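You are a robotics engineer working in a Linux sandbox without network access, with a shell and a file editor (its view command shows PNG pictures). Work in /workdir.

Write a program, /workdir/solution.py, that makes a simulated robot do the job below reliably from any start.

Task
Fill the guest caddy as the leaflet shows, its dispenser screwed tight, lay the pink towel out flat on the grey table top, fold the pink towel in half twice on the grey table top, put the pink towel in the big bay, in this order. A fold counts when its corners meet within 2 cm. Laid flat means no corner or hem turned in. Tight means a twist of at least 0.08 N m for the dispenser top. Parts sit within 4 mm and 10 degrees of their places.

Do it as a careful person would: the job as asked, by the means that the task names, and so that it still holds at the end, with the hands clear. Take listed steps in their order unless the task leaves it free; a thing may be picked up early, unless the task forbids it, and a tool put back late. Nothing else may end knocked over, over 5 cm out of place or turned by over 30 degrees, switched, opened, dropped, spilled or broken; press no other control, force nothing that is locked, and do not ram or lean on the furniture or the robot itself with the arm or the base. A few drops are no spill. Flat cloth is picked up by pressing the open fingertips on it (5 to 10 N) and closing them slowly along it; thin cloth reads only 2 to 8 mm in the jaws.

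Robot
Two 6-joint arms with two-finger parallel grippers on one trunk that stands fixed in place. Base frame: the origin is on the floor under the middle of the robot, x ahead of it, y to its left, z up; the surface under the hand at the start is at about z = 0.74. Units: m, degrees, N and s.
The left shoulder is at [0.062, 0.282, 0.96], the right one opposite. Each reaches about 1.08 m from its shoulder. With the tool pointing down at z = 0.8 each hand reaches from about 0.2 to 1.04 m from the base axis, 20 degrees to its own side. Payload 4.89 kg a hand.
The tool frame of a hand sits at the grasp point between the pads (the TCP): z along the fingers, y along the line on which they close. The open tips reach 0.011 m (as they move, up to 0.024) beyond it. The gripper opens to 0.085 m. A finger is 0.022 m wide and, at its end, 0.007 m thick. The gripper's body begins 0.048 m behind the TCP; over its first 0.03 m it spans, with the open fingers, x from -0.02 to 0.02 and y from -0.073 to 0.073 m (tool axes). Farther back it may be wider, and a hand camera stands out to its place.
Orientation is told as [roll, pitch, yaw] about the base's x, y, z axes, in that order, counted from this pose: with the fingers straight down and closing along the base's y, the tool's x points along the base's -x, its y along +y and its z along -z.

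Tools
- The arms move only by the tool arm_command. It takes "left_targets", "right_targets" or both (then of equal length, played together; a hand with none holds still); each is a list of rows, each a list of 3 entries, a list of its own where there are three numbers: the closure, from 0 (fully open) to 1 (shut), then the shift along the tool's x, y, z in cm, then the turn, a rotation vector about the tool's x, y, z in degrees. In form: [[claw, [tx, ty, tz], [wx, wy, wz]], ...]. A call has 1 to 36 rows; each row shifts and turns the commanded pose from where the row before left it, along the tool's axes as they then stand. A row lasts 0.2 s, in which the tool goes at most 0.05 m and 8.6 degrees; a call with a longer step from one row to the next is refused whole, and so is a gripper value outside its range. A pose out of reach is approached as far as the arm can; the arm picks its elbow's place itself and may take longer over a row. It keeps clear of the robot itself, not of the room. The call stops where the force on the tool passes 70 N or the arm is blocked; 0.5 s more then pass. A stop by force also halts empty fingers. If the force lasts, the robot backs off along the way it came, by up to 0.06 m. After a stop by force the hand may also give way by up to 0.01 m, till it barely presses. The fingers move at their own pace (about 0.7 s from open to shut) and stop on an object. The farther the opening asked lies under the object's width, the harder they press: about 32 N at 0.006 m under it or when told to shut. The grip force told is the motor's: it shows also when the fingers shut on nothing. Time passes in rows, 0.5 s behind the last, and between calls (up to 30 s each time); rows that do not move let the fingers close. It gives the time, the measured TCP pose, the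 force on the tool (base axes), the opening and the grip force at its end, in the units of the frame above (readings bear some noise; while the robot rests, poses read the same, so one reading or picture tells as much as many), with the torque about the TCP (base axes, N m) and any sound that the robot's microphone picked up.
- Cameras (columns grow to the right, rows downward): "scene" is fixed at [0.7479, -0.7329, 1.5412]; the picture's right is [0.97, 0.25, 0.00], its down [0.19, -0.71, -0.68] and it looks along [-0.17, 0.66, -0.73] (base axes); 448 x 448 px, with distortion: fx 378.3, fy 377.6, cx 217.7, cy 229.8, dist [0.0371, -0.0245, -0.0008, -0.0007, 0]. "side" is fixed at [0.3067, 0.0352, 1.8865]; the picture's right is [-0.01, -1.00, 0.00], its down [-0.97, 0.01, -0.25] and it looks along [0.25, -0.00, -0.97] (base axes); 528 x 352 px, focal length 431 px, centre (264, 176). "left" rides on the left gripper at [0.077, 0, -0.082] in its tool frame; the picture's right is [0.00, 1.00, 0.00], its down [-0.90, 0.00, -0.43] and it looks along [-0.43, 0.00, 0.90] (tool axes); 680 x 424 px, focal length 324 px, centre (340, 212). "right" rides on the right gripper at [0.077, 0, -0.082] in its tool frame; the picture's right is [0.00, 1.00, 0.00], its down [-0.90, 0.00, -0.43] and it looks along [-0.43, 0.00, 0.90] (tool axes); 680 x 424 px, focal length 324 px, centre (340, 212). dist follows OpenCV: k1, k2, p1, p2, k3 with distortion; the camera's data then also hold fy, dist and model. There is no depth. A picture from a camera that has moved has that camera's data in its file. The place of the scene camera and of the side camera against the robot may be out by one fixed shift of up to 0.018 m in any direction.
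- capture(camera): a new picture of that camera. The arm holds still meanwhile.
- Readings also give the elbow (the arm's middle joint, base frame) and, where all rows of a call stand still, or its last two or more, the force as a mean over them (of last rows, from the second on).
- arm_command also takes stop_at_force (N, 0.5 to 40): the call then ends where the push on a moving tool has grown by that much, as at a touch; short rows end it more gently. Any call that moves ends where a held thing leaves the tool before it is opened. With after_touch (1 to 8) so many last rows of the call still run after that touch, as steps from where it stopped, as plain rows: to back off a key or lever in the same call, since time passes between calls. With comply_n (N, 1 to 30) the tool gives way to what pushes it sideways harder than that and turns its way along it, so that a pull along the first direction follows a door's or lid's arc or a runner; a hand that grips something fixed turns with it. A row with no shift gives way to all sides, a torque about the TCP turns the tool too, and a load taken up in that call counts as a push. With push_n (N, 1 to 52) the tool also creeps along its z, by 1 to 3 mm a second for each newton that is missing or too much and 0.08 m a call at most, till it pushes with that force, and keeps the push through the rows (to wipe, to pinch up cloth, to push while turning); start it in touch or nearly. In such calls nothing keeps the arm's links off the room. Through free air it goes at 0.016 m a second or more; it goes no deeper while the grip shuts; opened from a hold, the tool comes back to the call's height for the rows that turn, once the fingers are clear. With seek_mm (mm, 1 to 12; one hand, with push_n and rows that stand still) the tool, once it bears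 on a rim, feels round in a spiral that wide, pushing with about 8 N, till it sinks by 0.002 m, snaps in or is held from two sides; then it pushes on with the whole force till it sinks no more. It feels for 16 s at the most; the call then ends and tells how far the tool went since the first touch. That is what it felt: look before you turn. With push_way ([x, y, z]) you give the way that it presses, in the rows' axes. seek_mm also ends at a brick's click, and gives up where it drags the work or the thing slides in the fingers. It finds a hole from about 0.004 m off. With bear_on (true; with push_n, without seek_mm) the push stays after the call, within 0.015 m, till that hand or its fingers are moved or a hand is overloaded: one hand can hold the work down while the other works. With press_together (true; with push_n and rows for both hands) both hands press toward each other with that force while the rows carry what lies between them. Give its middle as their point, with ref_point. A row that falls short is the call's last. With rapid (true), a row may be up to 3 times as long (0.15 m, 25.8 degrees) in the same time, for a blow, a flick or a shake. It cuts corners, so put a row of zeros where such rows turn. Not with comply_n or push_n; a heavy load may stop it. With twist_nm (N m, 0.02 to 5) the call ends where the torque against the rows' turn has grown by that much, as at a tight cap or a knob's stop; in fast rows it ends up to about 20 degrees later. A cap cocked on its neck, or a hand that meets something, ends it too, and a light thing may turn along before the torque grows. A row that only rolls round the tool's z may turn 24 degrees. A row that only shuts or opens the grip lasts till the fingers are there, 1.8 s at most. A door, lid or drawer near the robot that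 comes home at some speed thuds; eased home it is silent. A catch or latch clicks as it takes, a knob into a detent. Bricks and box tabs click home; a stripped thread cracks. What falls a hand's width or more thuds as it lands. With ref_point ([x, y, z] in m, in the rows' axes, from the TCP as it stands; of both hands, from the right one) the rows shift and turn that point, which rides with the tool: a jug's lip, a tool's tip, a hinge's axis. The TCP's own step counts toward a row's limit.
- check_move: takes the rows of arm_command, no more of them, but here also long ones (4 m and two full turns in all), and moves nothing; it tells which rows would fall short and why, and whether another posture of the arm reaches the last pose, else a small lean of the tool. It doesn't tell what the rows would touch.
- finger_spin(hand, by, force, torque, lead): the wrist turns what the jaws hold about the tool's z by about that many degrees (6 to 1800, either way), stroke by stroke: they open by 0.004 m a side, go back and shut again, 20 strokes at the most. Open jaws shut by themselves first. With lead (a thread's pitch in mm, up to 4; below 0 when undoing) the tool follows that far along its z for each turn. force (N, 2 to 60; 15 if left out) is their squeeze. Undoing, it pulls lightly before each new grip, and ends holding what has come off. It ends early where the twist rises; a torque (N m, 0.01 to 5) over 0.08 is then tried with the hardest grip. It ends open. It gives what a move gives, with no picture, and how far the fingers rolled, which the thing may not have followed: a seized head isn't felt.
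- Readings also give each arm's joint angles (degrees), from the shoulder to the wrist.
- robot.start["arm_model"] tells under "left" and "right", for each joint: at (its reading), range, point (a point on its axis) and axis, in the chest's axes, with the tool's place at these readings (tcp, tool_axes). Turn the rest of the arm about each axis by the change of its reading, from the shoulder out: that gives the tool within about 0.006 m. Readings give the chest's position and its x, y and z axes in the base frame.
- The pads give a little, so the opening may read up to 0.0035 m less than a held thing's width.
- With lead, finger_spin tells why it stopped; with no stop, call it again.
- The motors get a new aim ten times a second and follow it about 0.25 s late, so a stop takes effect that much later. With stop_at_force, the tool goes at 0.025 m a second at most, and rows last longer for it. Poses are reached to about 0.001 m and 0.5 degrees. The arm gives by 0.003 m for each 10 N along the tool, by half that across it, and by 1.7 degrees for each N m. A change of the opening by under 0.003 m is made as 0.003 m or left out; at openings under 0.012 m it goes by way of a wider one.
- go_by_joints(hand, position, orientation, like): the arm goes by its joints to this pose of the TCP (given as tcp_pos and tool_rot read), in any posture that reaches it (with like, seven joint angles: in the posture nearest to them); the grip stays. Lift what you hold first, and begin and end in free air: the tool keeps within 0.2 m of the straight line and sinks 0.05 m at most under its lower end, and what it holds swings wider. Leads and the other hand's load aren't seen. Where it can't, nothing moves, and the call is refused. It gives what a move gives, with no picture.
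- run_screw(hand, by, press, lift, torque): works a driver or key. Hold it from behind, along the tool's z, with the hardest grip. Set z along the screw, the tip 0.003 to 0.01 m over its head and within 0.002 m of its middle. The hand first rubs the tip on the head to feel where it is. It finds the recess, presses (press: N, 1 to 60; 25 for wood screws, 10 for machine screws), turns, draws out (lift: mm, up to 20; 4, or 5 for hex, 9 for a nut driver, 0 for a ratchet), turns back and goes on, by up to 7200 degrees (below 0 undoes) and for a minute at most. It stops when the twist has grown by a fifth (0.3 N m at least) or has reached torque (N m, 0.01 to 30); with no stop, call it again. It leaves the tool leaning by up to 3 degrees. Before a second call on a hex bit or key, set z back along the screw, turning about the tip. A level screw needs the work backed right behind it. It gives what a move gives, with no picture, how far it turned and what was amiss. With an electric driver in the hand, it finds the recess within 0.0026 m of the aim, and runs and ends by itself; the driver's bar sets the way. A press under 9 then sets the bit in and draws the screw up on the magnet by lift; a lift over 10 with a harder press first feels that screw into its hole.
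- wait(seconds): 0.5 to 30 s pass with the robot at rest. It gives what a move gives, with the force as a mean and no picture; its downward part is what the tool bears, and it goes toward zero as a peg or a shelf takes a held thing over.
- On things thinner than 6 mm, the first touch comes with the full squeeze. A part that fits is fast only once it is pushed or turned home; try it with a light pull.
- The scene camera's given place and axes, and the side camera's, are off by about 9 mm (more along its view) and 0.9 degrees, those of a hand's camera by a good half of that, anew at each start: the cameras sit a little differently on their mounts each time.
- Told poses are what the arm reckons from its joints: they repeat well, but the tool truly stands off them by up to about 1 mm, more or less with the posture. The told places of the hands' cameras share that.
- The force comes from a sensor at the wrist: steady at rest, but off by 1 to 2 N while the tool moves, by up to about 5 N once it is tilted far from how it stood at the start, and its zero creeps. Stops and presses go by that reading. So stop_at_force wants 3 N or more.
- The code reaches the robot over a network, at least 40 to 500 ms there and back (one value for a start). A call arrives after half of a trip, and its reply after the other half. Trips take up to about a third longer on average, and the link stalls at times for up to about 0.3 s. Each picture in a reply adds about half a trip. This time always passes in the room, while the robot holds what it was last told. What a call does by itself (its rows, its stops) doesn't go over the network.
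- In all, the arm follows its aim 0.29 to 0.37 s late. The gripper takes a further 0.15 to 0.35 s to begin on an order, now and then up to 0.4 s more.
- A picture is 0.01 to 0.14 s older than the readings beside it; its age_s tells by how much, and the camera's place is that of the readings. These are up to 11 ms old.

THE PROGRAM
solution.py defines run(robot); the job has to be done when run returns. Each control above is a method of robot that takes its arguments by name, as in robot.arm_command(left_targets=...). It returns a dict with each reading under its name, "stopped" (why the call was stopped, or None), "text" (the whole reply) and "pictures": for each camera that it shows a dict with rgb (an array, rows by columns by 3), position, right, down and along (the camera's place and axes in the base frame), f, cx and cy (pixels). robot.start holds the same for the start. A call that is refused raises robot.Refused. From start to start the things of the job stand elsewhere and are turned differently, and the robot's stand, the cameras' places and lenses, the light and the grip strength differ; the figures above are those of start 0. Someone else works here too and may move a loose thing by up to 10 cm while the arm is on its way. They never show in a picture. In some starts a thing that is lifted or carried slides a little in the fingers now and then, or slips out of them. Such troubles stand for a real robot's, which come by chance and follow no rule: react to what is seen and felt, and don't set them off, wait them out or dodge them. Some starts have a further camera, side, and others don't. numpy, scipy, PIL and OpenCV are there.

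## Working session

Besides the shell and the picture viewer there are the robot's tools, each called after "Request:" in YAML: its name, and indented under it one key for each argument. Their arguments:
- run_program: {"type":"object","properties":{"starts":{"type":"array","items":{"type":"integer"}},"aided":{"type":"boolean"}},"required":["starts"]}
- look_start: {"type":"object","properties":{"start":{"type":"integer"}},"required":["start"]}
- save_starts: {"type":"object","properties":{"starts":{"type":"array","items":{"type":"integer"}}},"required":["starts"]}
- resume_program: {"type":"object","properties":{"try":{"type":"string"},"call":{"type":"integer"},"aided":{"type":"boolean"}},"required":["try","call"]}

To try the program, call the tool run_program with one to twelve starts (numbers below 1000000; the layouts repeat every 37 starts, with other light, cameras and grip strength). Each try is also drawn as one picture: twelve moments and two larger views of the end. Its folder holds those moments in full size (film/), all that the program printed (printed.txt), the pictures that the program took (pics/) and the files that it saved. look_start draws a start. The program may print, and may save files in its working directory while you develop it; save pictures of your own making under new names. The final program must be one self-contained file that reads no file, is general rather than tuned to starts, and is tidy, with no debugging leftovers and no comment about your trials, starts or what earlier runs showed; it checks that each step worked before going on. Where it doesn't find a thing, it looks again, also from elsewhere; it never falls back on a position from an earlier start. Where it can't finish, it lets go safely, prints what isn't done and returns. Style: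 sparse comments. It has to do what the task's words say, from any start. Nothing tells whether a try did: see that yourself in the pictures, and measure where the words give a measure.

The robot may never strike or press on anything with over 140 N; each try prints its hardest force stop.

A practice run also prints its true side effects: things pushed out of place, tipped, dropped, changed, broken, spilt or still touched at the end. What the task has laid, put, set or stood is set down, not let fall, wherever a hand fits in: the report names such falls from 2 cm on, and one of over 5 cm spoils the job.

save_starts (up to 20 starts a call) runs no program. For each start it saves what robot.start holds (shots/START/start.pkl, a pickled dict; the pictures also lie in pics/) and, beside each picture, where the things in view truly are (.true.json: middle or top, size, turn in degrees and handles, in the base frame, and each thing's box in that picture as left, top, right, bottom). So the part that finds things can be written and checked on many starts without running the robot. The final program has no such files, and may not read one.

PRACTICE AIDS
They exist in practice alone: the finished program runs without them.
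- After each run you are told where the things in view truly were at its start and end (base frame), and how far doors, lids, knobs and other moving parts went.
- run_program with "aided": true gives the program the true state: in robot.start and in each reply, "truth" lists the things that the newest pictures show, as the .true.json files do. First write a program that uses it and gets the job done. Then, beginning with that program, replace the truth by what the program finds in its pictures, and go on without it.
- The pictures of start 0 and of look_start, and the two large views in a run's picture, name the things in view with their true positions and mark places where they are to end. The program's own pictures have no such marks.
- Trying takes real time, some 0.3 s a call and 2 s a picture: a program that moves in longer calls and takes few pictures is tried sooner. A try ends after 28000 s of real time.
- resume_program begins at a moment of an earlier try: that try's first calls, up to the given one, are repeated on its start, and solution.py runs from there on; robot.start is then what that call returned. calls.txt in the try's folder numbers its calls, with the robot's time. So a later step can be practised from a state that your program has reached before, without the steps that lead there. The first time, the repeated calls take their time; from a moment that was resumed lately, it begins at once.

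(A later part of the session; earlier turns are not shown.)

```bash
cd /workdir; cat src/e_room.py src/f_job.py
```

```text
@functools.lru_cache(64)
def gripper_cloud(gap):
    """Points on the outside of a gripper with its camera and wrist, in tool axes."""
    tip, y = tip_reach(gap), gap / 2
    heights = vec(0, 6, 13, 21, 29, 37, 44, 51, 60) / 1000
    outer = y + np.interp(heights, [0, 0.018, 0.037, 0.048], [0.0075, 0.011, 0.02, 0.033])
    points = [(x * (1 + 6 * h), s * b, tip - h) for h, o in zip(heights, outer) for b in (y, (y + o) / 2, o)
              for x in (-0.011, 0, 0.011) for s in (-1, 1)]
    points += [(x, b, -0.048) for x in (-0.02, 0, 0.02) for b in np.linspace(-y - 0.03, y + 0.03, 9)]
    points += [(x, b, z) for x in (-0.02, 0.02) for b in (-0.07, 0.07) for z in (-0.062, -0.08)]
    points += [(x, b, z) for x in (0.055, 0.08, 0.105) for b in (-0.025, 0, 0.025) for z in (-0.068, -0.105)]
    return np.vstack([points] + [ring(r, z, n=14) for r, z in ((0.04, -0.078), (0.045, -0.12), (0.05, -0.17), (0.06, -0.24))])


def throat(gap):
    """Points where the links of the fingers come inward, in tool axes."""
    return np.array([(x, s * (gap / 2 - 0.004), tip_reach(gap) - h) for x in (-0.011, 0, 0.011) for s in (-1, 1) for h in (0.041, 0.05)])


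class Room:
    """What is known to stand on the table."""

    def __init__(self):
        self.caddy = self.board = self.leaflet = None
        self.parts = {}
        self.cells = lattice((0.1, -1.0), (1.1, 0.6), 0.005)
        self.cloth = np.zeros(self.cells.shape[:2], np.float32)

    def map_cloth(self, views):
        self.cloth[:] = 0
        for colour, top in (('pink', 0.04), ('blue', 0.11)):
            mask = np.uint8(colour_map(views, colour, self.cells, TABLE + 0.012) > 0.45)
            inside = cv2.distanceTransform(mask, cv2.DIST_L2, 3) * 0.005
            self.cloth = np.maximum(self.cloth, np.minimum(top, inside * (0.4 + 8 * top)))

    def solids(self, skip=None):
        fixed = [(WALLS, self.caddy), (BOARD, self.board), (POST, self.board), (EASEL, self.leaflet)]
        return [s for s in fixed if s[1]] + [(SHAPES[n], p) for n, p in self.parts.items() if n != skip]

    def near(self, name, p):
        """The things close to p that may hide the part there."""
        return [(s, q) for s, q in self.solids(name) if s not in (EASEL, BOARD) and s.distance(q.inverse()(p[None])) < 0.029]

    def clearance(self, points, skip=None):
        """The least distance of the points from anything; cloth counts as soft."""
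        heap = sample(self.cloth, ((points[:, :2] - self.cells[0, 0]) / 0.005)[:, ::-1])
        soft = np.where(heap > 0.003, 0.006 + 0.25 * (points[:, 2] - TABLE - heap), 1)
        soft = np.maximum(soft, points[:, 2] - TABLE - heap)
        return min([points[:, 2].min() - TABLE, soft.min()]
                   + [shape.distance(pose.inverse()(points)) for shape, pose in self.solids(skip)])

    def goal(self, name):
        """Where a part belongs."""
        if name in WELL_X:
            return self.caddy @ Pose([WELL_X[name], WELL_Y, FLOOR])
        under, height = SEATS[name]
        return Pose(at(self.parts[under].p, TABLE + FLOOR + height), rz(self.parts[under].yaw) if name == 'soap' else np.eye(3))

    def in_bay(self, name):
        p = self.caddy.inverse()(self.parts[name](0, 0, MIDDLE[name]))
        return abs(p[0]) < 0.125 and abs(p[1] - BAY_Y) < 0.09


SEATS = {'pump': ('bottle', 0.085), 'lid': ('jar', 0.0526), 'soap': ('holder', 0.0045)}
SAME_AFTER = {'bottle': 90, 'pump': 45, 'jar': 30, 'lid': 30, 'holder': 180, 'soap': 180}
# Where the jaws may close: middle, bearings of the closing line, width, how far the tips may pass the middle, cost.
ROUND, SQUARE, ACROSS, ALONG = range(0, 360, 15), range(0, 360, 90), (90, 270), (0, 180)
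GRIPS = {
    'bottle': [((0, 0, 0.058), SQUARE, 0.05, (0.016, 0.008), 0), ((0, 0, 0.042), SQUARE, 0.05, (0.013,), 0.1),
               ((0, 0, 0.0865), ROUND, 0.0238, (0.004,), 2)],
    'pump': [((0, 0, 0.0083), ROUND, 0.0318, (0.009, 0.005), 0), ((0, 0, 0.037), ROUND, 0.0192, (0.005,), 2.5)],
    'jar': [((0, 0, 0.04), ROUND, 0.054, (0.012, 0), 0)],
    'lid': [((0, 0, 0.021), ROUND, 0.0146, (0.0045,), 0)],
    'holder': [((x, 0, 0.016), ACROSS, 0.0556, (0.009, 0.0035), 40 * abs(x)) for x in (0, -0.012, 0.012, -0.024, 0.024)]
              + [((0, y, 0.016), ACROSS, 0.003, (0.007,), 3) for y in (-0.0263, 0.0263)],
    'soap': [((x, 0, 0.02), ACROSS, 0.0428, (0.011, 0.004, -0.002), 40 * abs(x)) for x in (0, -0.01, 0.01, -0.02, 0.02)]
            + [((0, 0, 0.02), ALONG, 0.0706, (0.011,), 2)],
}


class Grasp:
    """A hold on a part (the tool in the part's axes), and where the part is to go in it."""

    def __init__(self, hold, width, cost):
        self.hold, self.width, self.cost = hold, width, cost
        self.opening = self.goal = None


def grasps(hand, name, pose):
    back = pose.inverse()
    for middle, bearings, width, depths, cost in GRIPS[name]:
        for y in (pose.R @ heading(b) for b in bearings):
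            if abs(y[2]) > 0.55:
                continue
            for lean in (0, -12, 12, -25, 25, -38, 38, -48, 48):
                z = rot(y * lean) @ unit(y * y[2] - UP)
                R = np.c_[np.cross(y, z), y, z]
                turned = abs(wrap(yaw_of(R) - hand.swing(pose.p) / 2))
                for k, depth in enumerate(depths):
                    hold = back @ Pose(pose(middle) + z * (depth - tip_reach(width)), R)
                    yield Grasp(hold, width, cost + 0.5 * k + 0.025 * angle(z, -UP) + 2 * abs(y[2]) + (turned / 130) ** 2)


def tightness(clearance, enough):
    return 3 * max(0, 1 - clearance / enough) ** 2 + 20 * (clearance < 0.0005)


def plan_grasp(room, hand, other, name, goals, avoid=()):
    """The best hold that takes the part from where it is to one of the goals (pose, cost)."""
    pose, shape = room.parts[name], SHAPES[name]
    best, least = None, 30
    for g in sorted(grasps(hand, name, pose), key=lambda g: g.cost):
        if g.cost + min(extra for _, extra in goals) >= least:
            break
        start = pose @ g.hold
        options = []
        for goal, extra in goals:
            end = goal @ g.hold
            lean = angle(end.R[:, 2], -UP)
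            if lean < 60:
                options.append((extra + 0.015 * lean + abs(wrap(yaw_of(end.R) - yaw_of(start.R))) / 300
                                + (wrap(yaw_of(end.R) - hand.swing(end.p) / 2) / 130) ** 2, goal))
        options.sort(key=lambda o: o[0])
        cost = g.cost + sum(3 for a in avoid if angle(a.hold.R[:, 1], g.hold.R[:, 1]) % 160 < 20)
        if not options or cost + options[0][0] >= least:
            continue
        fits = []
        for spare in (0.016, 0.009):
            opening = min(max(g.width + spare, 0.02), 0.085)
            cloud = gripper_cloud(opening)
            own = shape.distance(g.hold(cloud))
            around = min(room.clearance(start(cloud), name), room.clearance(start(gripper_cloud(g.width)), name))
            fits.append((tightness(around, 0.007) + tightness(own, 0.003) + 60 * (0.016 - spare), opening))
        extra, g.opening = min(fits)
        cost += extra + tightness(shape.distance(g.hold(throat(g.width))) + 0.002, 0.003)
        if cost + options[0][0] >= least or not (hand.reaches(start) and hand.reaches(start + 0.1 * UP)):
            continue
        for extra, goal in options:
            end = goal @ g.hold
            if cost + extra >= least:
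                break
            extra += tightness(min(room.clearance(end(gripper_cloud(g.width + w)), name) for w in (0, 0.008)), 0.003)
            apart = norm((end(0, 0, -0.24) - other)[:2]) > 0.24
            if cost + extra < least and apart and hand.reaches(end) and hand.reaches(end + 0.08 * UP):
                best, least, g.goal = g, cost + extra, goal
    if best:
        best.cost = least
    return best


ORDER = ('bottle', 'pump', 'jar', 'lid', 'holder', 'soap')
SURE = {'bottle': 0.42, 'pump': 0.4, 'jar': 0.55, 'lid': 0.42, 'holder': 0.5, 'soap': 0.55}
FLAT = (1e-5, 1e-3, 1e-3)


def aimed(target, R, distance):
    """The tool pose with these axes whose camera looks at the target."""
    return Pose(target - R @ CAMERA(0, 0, distance), R)


class Job:
    """Looking and moving, for all the steps."""

    def __init__(self, robot):
        self.robot, self.body, self.room = robot, Body(robot), Room()
        self.hands = self.left, self.right = self.body.left, self.body.right
        keep_start(robot)  #D

    def look(self, hand):
        reply = self.robot.capture(camera=hand.side)
        keep(self, hand, reply)  #D
        return View(reply['pictures'][hand.side], hand.mount, hand.pose, hand.gap)

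    def other(self, hand):
        return self.left if hand is self.right else self.right

    def rest(self, hand):
        """Where a hand waits while the other one works."""
        y = self.room.caddy.p[1] + (0.22 if hand is self.left else -0.72)
        return Pose([max(self.room.caddy.p[0] - 0.03, 0.45), y, 1.02], tool())

    def route(self, hand, goal, claw=None):
        """Way points up, across and down to a pose, as low as is safe."""
        cloud, skip = gripper_cloud(max(hand.gap, 0.0852 * (1 - (hand.claw if claw is None else claw)))), None
        if hand.held:
            skip, grip = hand.held
            cloud = np.vstack([cloud, grip(SHAPES[skip].points[::2])])
        steps = hand.sweep(hand.pose, goal, np.linspace(0, 1, 13))
        far = norm((goal.p - hand.p)[:2]) > 0.12
        for level in np.arange(min(hand.p[2], goal.p[2]), 1.2, 0.015):
            way = [Pose(at(q.p, max(q.p[2], level)), q.R) for q in steps]
            if all(self.room.clearance(q(cloud), skip) > 0.014 and (not far or q(cloud)[:, 2].min() > TABLE + 0.07) for q in way[1:-1]):
                break
        return [(q.p, q.R, claw) for q in (way[0], way[4], way[8], way[12], goal)]

    def move(self, hand, goal, claw=None):
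        """Take a hand to a pose while the other one makes way, or after it has."""
        other = self.other(hand)
        goals = {other: (self.rest(other), 0.0)} if norm(other.p - self.rest(other).p) > 0.02 else {}
        goals[hand] = (goal, claw)
        try:
            stop = self.body.play({h: self.route(h, *g) for h, g in goals.items()})
        except Failed:
            stop = FELL_SHORT
        if stop == FELL_SHORT:
            stop = [self.body.play({h: self.route(h, *g)}) for h, g in goals.items()][-1]
        if stop:
            raise Failed(f'the arm stopped on its way ({stop})')

    def views(self, hand, target, distance=0.24, yaws=(0,)):
        """Pictures of a place, from those of these sides that the hand can reach."""
        views = []
        for yaw in yaws:
            for pitch, more in ((10, 0), (22, 0), (-8, 0), (25, 0.08), (38, 0.08), (-22, 0.05)):
                pose = aimed(target, tool(yaw, pitch), distance + more)
                if hand.reaches(pose) and self.room.clearance(pose(gripper_cloud(0.085))) > 0.02:
                    self.move(hand, pose, None if hand.held else 0.0)
                    views.append(self.look(hand))
                    break
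        return views

    def survey(self):
        """Find the caddy, the board and the leaflet, and fit each camera's mount on the first two."""
        room, hands = self.room, (self.left, self.right)
        views = {h: [] for h in hands}
        for x in (0.5, 0.62, 0.42):
            self.body.play({h: [(at(h.p, 1.1),), (vec(x, y, 1.14), tool(0, 18), 0.0)] for h, y in zip(hands, (0.25, -0.35))})
            for h in hands:
                views[h].append(self.look(h))
            room.caddy = find_slab(views[self.left], CADDY, (0.15, -0.1), (0.9, 0.6))
            room.board = find_slab(views[self.right], BOARD, (0.15, -0.8), (0.9, -0.05))
            if room.caddy and room.board:
                break
        else:
            raise Failed('the caddy or the board is not to be seen')
        for yaw, ahead in ((65, 0.03), (0, 0.12), (-65, 0.03)):
            R = tool(yaw, 14)
            self.body.play({h: [(q.p, q.R)] for h, q in ((self.left, aimed(room.caddy(ahead, 0, 0) + heading(yaw) * 0.02, R, 0.42)),
                                                         (self.right, aimed(room.board(ahead, 0, 0), R, 0.42)))})
            for h in hands:
                views[h].append(self.look(h))
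        room.caddy, room.board = (fit(shape, pose, views[h], (20, 12, 6, 4, 3, 2, 2), (0.01, 0.01) + FLAT + (3,), mount=h.mount)
                                  for h, shape, pose in zip(hands, (CADDY, BOARD), (room.caddy, room.board)))
        for h in hands:
            h.mount['known'] = True
            for v in views[h]:
                v.update()
        middle = (room.caddy.p + room.board.p)[:2] / 2
        room.leaflet = find_leaflet([views[h][k] for h in hands for k in (0, -2)], middle + (0.15, -0.1), middle + (0.35, 0.17))
        room.map_cloth(views[self.right] + views[self.left][:1])
        log('survey', room.caddy.p, room.caddy.yaw, support(CADDY, room.caddy, views[self.left]), room.board.p, support(BOARD, room.board, views[self.right]), room.leaflet and room.leaflet.p, [(h.mount['fix'].p * 1000).round(1).tolist() for h in hands])  #D
        return views[self.right]

    def search(self, name, views, around, radius):
        """Find a part anywhere within the radius; returns whether it was found."""
        room, shape = self.room, SHAPES[name]
        cells = lattice(around[:2] - radius, around[:2] + radius, 0.004)
        heat = cv2.GaussianBlur(colour_map(views, shape.colour, cells, TABLE + (0.05 if name == 'jar' else 0.025)), (0, 0), 2.5 if name == 'pump' else 4)
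        places = np.dstack([cells, np.zeros_like(heat)])
        heat[places[..., 0] < min(room.caddy.p[0], room.board.p[0]) - 0.21] = 0
        if room.leaflet:
            behind = room.leaflet.inverse()(places)
            heat[(behind[..., 0] > -0.01) & (np.abs(behind[..., 1]) < 0.22)] = 0
        taken = [p(0, 0, MIDDLE[n]) for n, p in room.parts.items() if n != name and SEATS.get(name, [''])[0] != n]
        for p in taken:
            heat[np.linalg.norm(cells - p[:2], axis=2) < 0.028] = 0
        spots = []
        if name in ('lid', 'pump') and norm((around - room.caddy.p)[:2]) < 0.25:
            heat[(np.abs(room.caddy.inverse()(places)[..., :2]) < 0.16).all(axis=2)] = 0
            spots = [room.caddy(x, y, 0)[:2] for x in np.linspace(-0.096, 0.096, 5) for y in np.linspace(-0.106, 0.102, 5)]
        found = []
        for spot in spots + peaks(heat, cells, 0.045, 0.08, 4 if name == 'soap' else 7):
            near = best_views(views, at(spot, TABLE + 0.02), 3)
            found += [(score, pose, near) for score, pose in guesses(name, spot, near)]
        fits = [(fit(shape, pose, near, (7, 5, 3, 2), (0.01, 0.01, 0.005, 8, 8, 10)), near)
                for _, pose, near in sorted(found, key=lambda f: -f[0])[:5]]
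        if name == 'pump' and spots:
            near = best_views(views, room.goal(name).p, 3)
            fits.append((fit_standing(room.goal(name), near, ()), near))
        best = (SURE[name], None)
        for pose, near in fits:
            score = support(shape, pose, near)
            if score > best[0] and all(norm((pose(0, 0, MIDDLE[name]) - p)[:2]) > 0.025 for p in taken):
                best = (score, pose)
        if best[1]:
            room.parts[name] = best[1]
        log('search', name, best[0], best[1] and err(name, best[1]))  #D
        return best[1] is not None

    def refit(self, name, views, loose=(0.005, 0.005, 0.003, 4, 4, 6), share=0.7):
        """Check a part's known pose against new pictures; returns whether the last one bears it out."""
        room, shape, old = self.room, SHAPES[name], self.room.parts[name]
        others = room.near(name, old(0, 0, MIDDLE[name]))
        if name == 'pump':
            pose = (fit_leaning if old.tilt > 60 else fit_standing)(old, views, others)
        else:
            pose = fit(shape, old, views, (8, 5, 3, 2), loose, others)
        if room.in_bay(name):
            resting = fit_resting(name, pose, views, TABLE + FLOOR, others)
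            pose = resting if support(shape, resting, views, others) + 0.08 > support(shape, pose, views, others) else pose
        score = support(shape, pose, views[-1:], others)
        log('refit', name, len(views), score, err(name, pose))  #D
        if score < share * SURE[name]:
            return False
        room.parts[name] = pose
        return True

    def find_caddy(self, hand):
        """Look for the caddy anew; what is in it has gone along with it."""
        room, old = self.room, self.room.caddy
        views = self.views(hand, old(0, -0.05 * (hand is self.right), 0), 0.42, (0, 50))
        rough = find_slab(views, CADDY, old.p[:2] - 0.36, old.p[:2] + 0.36) if views else None
        if not rough:
            raise Failed('the caddy is not to be seen')
        room.caddy = fit(CADDY, rough, views, (20, 12, 6, 4, 3, 2), (0.01, 0.01) + FLAT + (3,))
        log('find caddy', (room.caddy.p - old.p) * 1000, room.caddy.yaw, support(CADDY, room.caddy, views), err('caddy', room.caddy))  #D
        for name, pose in room.parts.items():
            if (np.abs(old.inverse()(pose.p)[:2]) < 0.14).all() and not (hand.held and hand.held[0] == name):
                room.parts[name] = room.caddy @ old.inverse() @ pose

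    def track_caddy(self, hand, view):
        """Follow small shifts of the caddy; returns False if it had to be looked for."""
        room = self.room
        others = [(SHAPES[n], p) for n, p in room.parts.items() if norm(p.p - room.caddy.p) < 0.25]
        loose = (0.003, 0.003) + FLAT + (1,) if hand is self.left else (0.004, 0.004, 0.003, 0.7, 0.7, 1)
        pose = fit(CADDY, room.caddy, [view], (8, 6, 4, 2), loose, others)
        edges, score = match_edges(CADDY, pose, view, 2, others), support(CADDY, pose, [view], others)
        log('caddy', (pose.p - room.caddy.p)[:2] * 1000, pose.yaw, score, edges and len(edges[0]), err('caddy', pose))  #D
        if edges and len(edges[0]) > 30 and score < 0.38:
            self.find_caddy(hand)
            return False
        if hand is self.left and score > 0.38:
            room.caddy = pose
        return True
```

```bash
cd /workdir; cat src/g_fill.py src/g_outline.py
```

```text
COLLAR, PAST_SPOUT = 0.0318, 0.076


class Filling(Job):
    """Fitting the parts. The right hand brings each one to the caddy's bay, the left one takes it on from there."""

    def find_parts(self, views):
        for name in ('lid', 'soap', 'jar', 'holder', 'bottle', 'pump'):
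            self.search(name, views, self.room.board.p, 0.34)

    def install(self, name):
        self.tried, self.staged, self.turned, doubts = [], False, 0, 0
        for _ in range(12):
            try:
                if doubts > 1:
                    doubts = 0
                    self.find_caddy(self.left)
                hand, views = self.sight(name)
                if not self.is_seated(name):
                    self.advance(hand, name, views)
                elif name != 'pump' or self.screw():
                    return
            except Failed as trouble:
                print(f'{name}: {trouble}')
                log('FAILED', name, trouble)  #D
                doubts += 1
                self.back_off()
        raise Failed(f'the {name} could not be fitted')

    def is_seated(self, name):
        pose, goal, slack = self.room.parts[name], self.room.goal(name), 2 if name == 'pump' else 1
        turn = abs(wrap(pose.yaw - goal.yaw, SAME_AFTER[name])) if SAME_AFTER[name] >= 90 else 0
        if norm(pose.p - goal.p) < 0.03: log('seated?', name, (pose.p - goal.p) * 1000, pose.tilt, turn, TRUTH.get(NAMES[name]))  #D
        return norm((pose.p - goal.p)[:2]) < 0.0035 * slack and abs(pose.p[2] - goal.p[2]) < 0.0045 * slack and pose.tilt < 6 * slack and turn < 8

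    def hand_for(self, name):
        return self.left if self.room.parts[name].p[1] > self.room.caddy.p[1] - 0.14 else self.right

    def sight(self, name):
        """Look at a part from close by, and farther afield if it is not there; returns the hand for it and its pictures."""
        room, staged = self.room, self.staged
        self.staged = False
        if staged and name != 'pump':
            return self.left, []
        for k in range(3):
            if name in room.parts:
                hand, spot = self.hand_for(name), room.parts[name](0, 0, MIDDLE[name])
                views = self.views(hand, spot, 0.23, (35, -35) if name == 'pump' and hand is self.right else (0,))
                if views and hand is self.left and not self.track_caddy(hand, views[0]):
                    continue
                loose = (0.003, 0.003, 0.002, 3, 3, 6) if norm(room.parts[name].p - room.goal(name).p) < 0.012 else (0.005, 0.005, 0.003, 4, 4, 6)
                if views and self.refit(name, views, loose):
                    return hand, views
                views += self.views(hand, at(spot, TABLE), 0.38, (40, -40))
                if self.search(name, views, spot, 0.2):
                    if hand is self.hand_for(name):
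                        return hand, best_views(views, room.parts[name].p, 2)
                    continue
            for hand, middle in ((self.right, room.board(0.05, 0.05, 0)), (self.left, room.caddy(0.05, -0.05, 0))):
                views = [v for yaw in (70, 0, -70) for v in self.views(hand, middle + (0.1 + 0.03 * k) * heading(yaw + 20 * k), 0.4, (yaw,))]
                if views and self.search(name, views, middle, 0.45):
                    break
        raise Failed('it is not to be seen')

    def advance(self, hand, name, views):
        """Bring a part one carry nearer to its place."""
        room, pose = self.room, self.room.parts[name]
        stage, home = room.caddy(0, BAY_Y - 0.015, FLOOR), room.goal(name)
        turns, goals = [rz(a) for a in range(0, 360, SAME_AFTER[name])], []
        if hand is self.left and (name == 'pump' or pose.tilt < 30):
            goals += [(Pose(home.p, home.R @ R), 0) for R in turns]
        elif name != 'pump':
            goals += [(Pose(stage, room.caddy.R @ R), 0) for R in turns]
        if pose.tilt > 30 and (hand is self.right or not room.in_bay(name)):
            for spin in (12, 168) if name == 'pump' else range(0, 360, 90):
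                R = room.caddy.R @ rot([-103 if name == 'pump' else -90, 0, 0]) @ rz(spin)
                p = room.caddy(-0.03, BAY_Y, FLOOR) - R[:, 2] * (0 if name == 'pump' else MIDDLE[name])
                goals.append((Pose(at(p, stage[2] - (SHAPES[name].points @ R[2]).min()), R), 3))
        grasp = self.pick(hand, name, goals, views)
        final = norm(grasp.goal.p - home.p) < 0.02
        self.put(hand, name, grasp, final)
        self.staged = not final

    def pick(self, hand, name, goals, views):
        room, shape = self.room, SHAPES[name]
        for _ in range(3):
            grasp = plan_grasp(room, hand, self.rest(self.other(hand)).p, name, goals, self.tried)
            if not grasp:
                raise Failed('no way to take it')
            start = room.parts[name] @ grasp.hold
            log('plan', name, hand.side, grasp.cost, 'w', grasp.width, grasp.opening, 'yaw', round(yaw_of(start.R)), 'lean', round(angle(start.R[:, 2], -UP)), 'goal tilt', round(grasp.goal.tilt))  #D
            back = tip_reach(grasp.opening) - grasp.hold.inverse()(shape.points)[:, 2].min() + 0.025
            self.move(hand, start + -min(back, 0.09) * start.R[:, 2], claw_for(grasp.opening))
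            views = views[-2:] + [self.look(hand)]
            if not self.refit(name, views, share=0.55 if name == 'pump' else 0.7):
                raise Failed('it is no longer there')
            if norm((room.parts[name] @ grasp.hold).p - start.p) < 0.006:
                break
        start = room.parts[name] @ grasp.hold
        z = start.R[:, 2]
        stop = self.body.go(hand, (start.p - z * ((start.p - hand.p) @ z - 0.005), start.R), (start.p,), step=0.005, stop_at_force=6)
        show(self.body, 'down', hand, start.p)  #D
        if stop and (start.p - hand.p) @ z > 0.005:
            self.tried.append(grasp)
            raise Failed('the fingers met something on the way down')
        self.body.go(hand, (None, None, 1.0))
        show(self.body, 'shut', hand)  #D
        if abs(hand.gap - grasp.width) > 0.005:
            self.tried.append(grasp)
            self.body.go(hand, (None, None, claw_for(grasp.opening)))
            raise Failed('the grip missed')
        grip = hand.pose.inverse() @ room.parts[name]
        hand.held = (name, grip + (0, (grasp.hold.inverse().p - grip.p)[1], 0))
        self.origin, self.width = hand.pose, grasp.width
        return grasp

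    def feel_grip(self, hand):
        name, grip = hand.held
        if hand.gap < min(0.004, self.width / 2):
            pose, hand.held = hand.pose @ grip, None
            self.room.parts[name] = Pose(at(pose.p, min(pose.p[2], TABLE + 0.02)), pose.R)
            raise Failed('it slipped from the fingers')
        if abs(hand.gap - self.width) > 0.007:
            raise Failed('it has shifted in the fingers')

    def bring(self, hand, pose):
        """Carry what is held to a pose, feeling whether it stays in the jaws."""
        self.feel_grip(hand)
        try:
            self.move(hand, pose)
        except Failed:
            self.feel_grip(hand)
            self.move(hand, pose)
        self.feel_grip(hand)

    def lower(self, hand, end):
        """Go down toward a pose till what is held touches; returns how far above it the hand is then."""
        top = hand.p[2] - end.p[2]
        heights = np.r_[np.arange(top, 0.008, -0.0048), np.arange(min(top, 0.006), -0.005, -0.002)]
        self.body.go(hand, *[(end.p + h * UP, end.R) for h in heights], stop_at_force=4)
        show(self.body, 'lower', hand, end.p)  #D
        return hand.p[2] - end.p[2]

    def let_go(self, hand):
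        name, grip = hand.held
        self.room.parts[name], hand.held = hand.pose @ grip, None
        self.body.go(hand, (None, None, claw_for(max(hand.gap + 0.01, 0.02))), (None,), (hand.p - 0.05 * hand.R[:, 2],), step=0.025)

    def put(self, hand, name, grasp, final):
        room = self.room
        place = (room.goal(name) if final else room.caddy).inverse() @ grasp.goal
        depth = {'pump': 0.068, 'lid': 0.008, 'soap': 0.02}.get(name, 0.01) if final else 0.003

        def end():
            return (room.goal(name) if final else room.caddy) @ place @ hand.held[1].inverse()

        self.body.go(hand, (hand.p + 0.025 * UP,), step=0.02)
        show(self.body, 'lifted', hand)  #D
        for k in range(3):
            self.bring(hand, end() + (depth + 0.025) * UP)
            view = self.look(hand)
            room.parts[name] = fit_held(name, hand.pose @ hand.held[1], view)
            q = room.parts[name]; log('in hand', name, support(SHAPES[name], q, [view]), (hand.pose.inverse()(q(0, 0, MIDDLE[name])) - hand.held[1](0, 0, MIDDLE[name])) * 1000, rotvec(hand.R.T @ q.R @ hand.held[1].R.T).round(1), err(name, q))  #D
            hand.held = (name, hand.pose.inverse() @ room.parts[name])
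            if not self.track_caddy(hand, view):
                continue
            if not final or name not in SEATS or self.refit(SEATS[name][0], [view], (0.002, 0.002, 0.0003, 0.3, 0.3, 2), 0.5) or name != 'pump' or k:
                break
            self.find_caddy(hand)
        else:
            raise Failed('the caddy does not stay in its place')
        high = self.lower(hand, end())
        if final and name == 'pump' and 0.0035 < high < 0.012 and V['collar'] == 'seek':  #D
            self.body.go(hand, (None,), push_n=8, seek_mm=3, push_way=(hand.R.T @ -UP).tolist()); show(self.body, 'seek', hand, end().p); high = hand.p[2] - end().p[2]  #D
        for offset in np.vstack([ring(0.0012, n=5), ring(0.0024, n=7)]) if final else ():
            if name == 'pump' and V['collar'] != 'peck': break  #D
            if not 0.004 < high < depth + 0.004 or high > 0.03:
                break
            self.body.go(hand, (hand.p + 0.003 * UP,))
            high = self.lower(hand, end() + offset)
        if final and high > (0.01 if name == 'pump' else 0.004):
            self.tried.append(grasp)
            raise Failed('it does not go into its place')
        self.let_go(hand)
        if final and name == 'pump':
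            room.parts[name] = Pose(room.goal(name).p, rz(room.parts[name].yaw))

    def back_off(self):
        """Set down what is held where it came from, and draw the hands back."""
        for hand in self.hands:
            if hand.held:
                try:
                    self.body.go(hand, (hand.p + 0.03 * UP,), step=0.02)
                    self.move(hand, self.origin + 0.04 * UP)
                    self.lower(hand, self.origin)
                except Failed:
                    self.lower(hand, Pose(at(hand.p, TABLE + 0.03), hand.R))
                self.let_go(hand)
            if hand.p[2] < 0.9:
                self.body.go(hand, (hand.p - 0.05 * hand.R[:, 2],), (at(hand.p - 0.05 * hand.R[:, 2], 0.95),))

    def screw(self):
        """Turn the pump by its collar, half a turn at a time so that the spout stays clear; returns whether it is tight."""
        hand, room = self.left, self.room
        grip = at(room.parts['bottle'].p, TABLE + FLOOR + 0.088 + tip_reach(COLLAR))
        last = hand.swing(grip) - 160
        stroke = 140 + (room.parts['pump'].yaw - last - 140) % 180
        self.move(hand, Pose(grip + 0.05 * UP, tool(last + stroke)), claw_for(PAST_SPOUT))
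        if self.body.go(hand, (grip,), step=0.005, stop_at_force=6):
            raise Failed('the fingers met something on the way down')
        tight = False
        for _ in range(9):
            self.body.go(hand, (grip,), (None, None, 1.0))
            show(self.body, 'regrip', hand, grip)  #D
            if abs(hand.gap - COLLAR) > 0.004:
                break
            before = hand.q[5]
            stop = self.body.roll(hand, stroke, 10 if self.turned + stroke < V['fast'] else max(V['slow'], stroke / 36), push_n=4, twist_nm=0.13)
            self.turned += abs(hand.q[5] - before)
            room.parts['pump'] = Pose(room.parts['pump'].p, rz(-abs(hand.q[5] - before)) @ room.parts['pump'].R)
            show(self.body, 'twist', hand, grip); log('   ', self.turned, hand.torque, hand.q[5])  #D
            if stop: peek(self); log('   ', TRUTH.get(NAMES['pump']), TRUTH.get(NAMES['bottle']), TRUTH.get(NAMES['caddy']))  #D
            tight = bool(stop) and self.turned > 400
            if stop and not tight:
                self.body.roll(hand, -min(90, abs(hand.q[5] - before) + 1), 10)
                self.turned += 150
            if stop:
                break
            self.body.go(hand, (None, None, claw_for(PAST_SPOUT)))
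            stroke = 180
            self.body.roll(hand, -stroke, 23)
        self.body.go(hand, (None, None, claw_for(0.06)), (None,), (hand.p + 0.06 * UP,), step=0.03)
        if tight:
            self.sight('pump')
        return tight and self.is_seated('pump')


LONG, SHORT = 0.412, 0.27
CLOTH = TABLE + 0.003


class Corner:
    def __init__(self, tip, inward, fault):
        self.tip, self.inward, self.fault = tip, inward, fault


class Outline:
    """The towel's border in one picture, taken to lie on the level z."""

    def __init__(self, view, z, around, radius):
        self.view = view
        places = view.ground(np.dstack(np.meshgrid(*map(np.arange, view.size))), z)
        mask = np.uint8((view.colour('pink') * view.clear > 0.5) & (np.linalg.norm(places[..., :2] - around[:2], axis=2) < radius))
        mask = cv2.medianBlur(cv2.morphologyEx(mask, cv2.MORPH_CLOSE, np.ones((3, 3), np.uint8)), 3)
        blobs = [b for b in cv2.findContours(mask, cv2.RETR_EXTERNAL, cv2.CHAIN_APPROX_NONE)[0] if cv2.contourArea(b) > 600]
        if not blobs:
            raise Failed('the towel is not to be seen')
        loop = view.ground(gaussian_filter1d(max(blobs, key=cv2.contourArea)[:, 0].astype(float), 1.2, axis=0, mode='wrap'), z)
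        area = np.cross(loop, np.roll(loop, -1, axis=0))[:, 2].sum() / 2
        self.points = resample(loop if area > 0 else loop[::-1], 0.002)[0]
        self.share, self.middle = abs(area) / (LONG * SHORT), self.points.mean(axis=0)
        self.real = sample(cv2.erode(view.clear, np.ones((7, 7), np.uint8)), view.project(self.points)) > 0.9
        self.whole = self.real.mean() > 0.98
        behind, ahead = (np.roll(self.points, n, axis=0) - self.points for n in (10, -10))
        inner = np.degrees(np.arctan2(np.cross(ahead, behind)[:, 2], (ahead * behind).sum(axis=1))) % 360
        sharpest = (inner < 135) & (inner == minimum_filter1d(inner, 21, mode='wrap'))
        self.corners = [self.corner(k) for k in np.flatnonzero(sharpest & (minimum_filter1d(self.real, 15, mode='wrap') > 0))]

    def corner(self, k):
        """The corner at a border point; its fault tells how unlike a corner of the hem it looks."""
        lines, crooked = [], 0
        for s in (1, -1):
            arm = self.points.take(k + s * np.arange(3, 20), axis=0, mode='wrap')
            middle = arm.mean(axis=0)
            _, sizes, axes = np.linalg.svd(arm - middle)
            lines.append((middle, axes[0] * np.sign(axes[0] @ (arm[-1] - arm[0]))))
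            crooked += sizes[1] / 4
        (p, a), (q, b) = lines
        meet = p + a * np.linalg.lstsq(np.c_[a, -b], q - p, rcond=None)[0][0]
        blunt = norm(meet - self.points[k])
        inward = unit(np.cross(UP, a - b) + a + b)
        return Corner(meet if blunt < 0.005 else self.points[k], inward, abs(angle(a, b) - 90) / 20 + blunt / 0.006 + crooked / 0.002)

    def awkwardness(self, corner, way):
        """Low for a clean corner that stands out from the heap, if possible this way."""
        return corner.fault + angle(corner.inward, self.middle - corner.tip) / 45 - (corner.tip - self.middle) @ way / 0.08

    def tip(self, way):
        """The corner that stands out farthest this way."""
        k = np.where(self.real, self.points @ way, -9).argmax()
        near = [c for c in self.corners if norm(c.tip - self.points[k]) < 0.02]
        return min(near, key=lambda c: c.fault) if near else self.corner(k)

    def seam(self, start, way):
        """How clearly an edge runs on over the cloth from a place, about this way."""
        along, across = np.arange(0.012, 0.075, 0.002)[:, None, None], np.arange(-0.012, 0.0121, 0.001)[:, None]
        best = 0
        for turn in range(-14, 15, 2):
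            d = rz(turn) @ way
            light = sample(self.view.light, self.view.project(start + along * d + across * np.cross(UP, d)))
            sharp = light - gaussian_filter1d(light, 3, axis=1)
            best = max(best, np.abs(np.median(sharp, axis=0))[5:-5].max())
        return best

    def stack(self, corner):
        """Of the layers' corners near this one (x across the hems, y across the side): the uppermost, the foremost, the outermost."""
        points = corner.inverse()(self.points[self.real])
        points = points[np.linalg.norm(points[:, :2], axis=1) < 0.07]
        if len(points) < 20:
            raise Failed('the towel has been moved')
        front, side = (points[(points @ heading(a)).argmax()] for a in (17, 81))
        xs, ys = front[0] + np.arange(-0.06, 0.0061, 0.0005), -np.arange(0.018, 0.065, 0.0015)[:, None]
        slopes, edges = np.arange(-0.24, 0.25, 0.03), []
        for slope in slopes:
            places = np.dstack(np.broadcast_arrays(xs + slope * ys, side[1] + ys, 0.006))
            steps = gaussian_filter1d(sample(self.view.light, self.view.project(corner(places))), 1.2, axis=1, order=1)
            steps = np.median(steps, axis=0)
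            edges.append(np.abs(steps - median_filter(steps, 21)))
        edge = np.max(edges, axis=0)
        self.dbg = edge  #D
        k = next((k for k in range(8, len(xs)) if 0.016 + 2 * np.median(edge[:60]) < edge[k] == edge[k - 7:k + 8].max()), len(xs) - 13)
        beside = points[(points[:, 0] < xs[k]) & (points[:, 0] > xs[k] - 0.008), 1].max(initial=side[1] - 0.015)
        return np.array([(xs[k] + slopes[np.argmax(edges, axis=0)[k]] * (beside - side[1]), beside - 0.0015, 0), front - (0.001, 0.001, 0), side - (0, 0.0015, 0)])

    def right_flap_on_top(self):
        """Of the towel doubled along its diagonal, which flap lies uppermost."""
        right, left = self.tip(heading(-25)), self.tip(heading(25))
        between = self.points[(self.points[:, 1] > right.tip[1]) & (self.points[:, 1] < left.tip[1]) & self.real
                              & (self.points[:, 0] > min(left.tip[0], right.tip[0]) - 0.09)]
        if len(between) < 15:
            return True
        notch = between[((between - right.tip) @ np.cross(left.tip - right.tip, UP)).argmin()]
        return self.seam(notch, unit(notch - right.tip)) > self.seam(notch, unit(notch - left.tip))

    def box(self):
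        """The enclosing rectangle: its pose, with x away from the robot, and its half sizes."""
        centre, size, turn = cv2.minAreaRect(np.float32(self.points[:, :2]))
        yaw = wrap(turn, 90)
        return Pose(at(centre, self.middle[2]), rz(yaw)), vec(*size[::1 if round((turn - yaw) / 90) % 2 == 0 else -1]) / 2

    def four(self):
        """The corners nearest to those of the rectangle: far left, near left, near right, far right."""
        pose, half = self.box()
        return [self.tip(pose.R @ unit(np.sign(p))) for p in frame(*half)]

    def is_flat(self):
        corners = self.four()
        tips = np.array([c.tip for c in corners])
        sides = np.linalg.norm(tips - np.roll(tips, -1, axis=0), axis=1) / (SHORT, LONG, SHORT, LONG)
        return (self.whole and (np.abs(sides - 1) < (0.04, 0.055) * 2).all() and max(c.fault for c in corners) < 2.2 and self.share > 0.99)

    def is_oblong(self, least, most):
        """Whether it fills a rectangle of a size between these."""
        size = 2 * self.box()[1]
        return self.whole and (size > least).all() and (size < most).all() and self.share * LONG * SHORT > 0.905 * size.prod()
```

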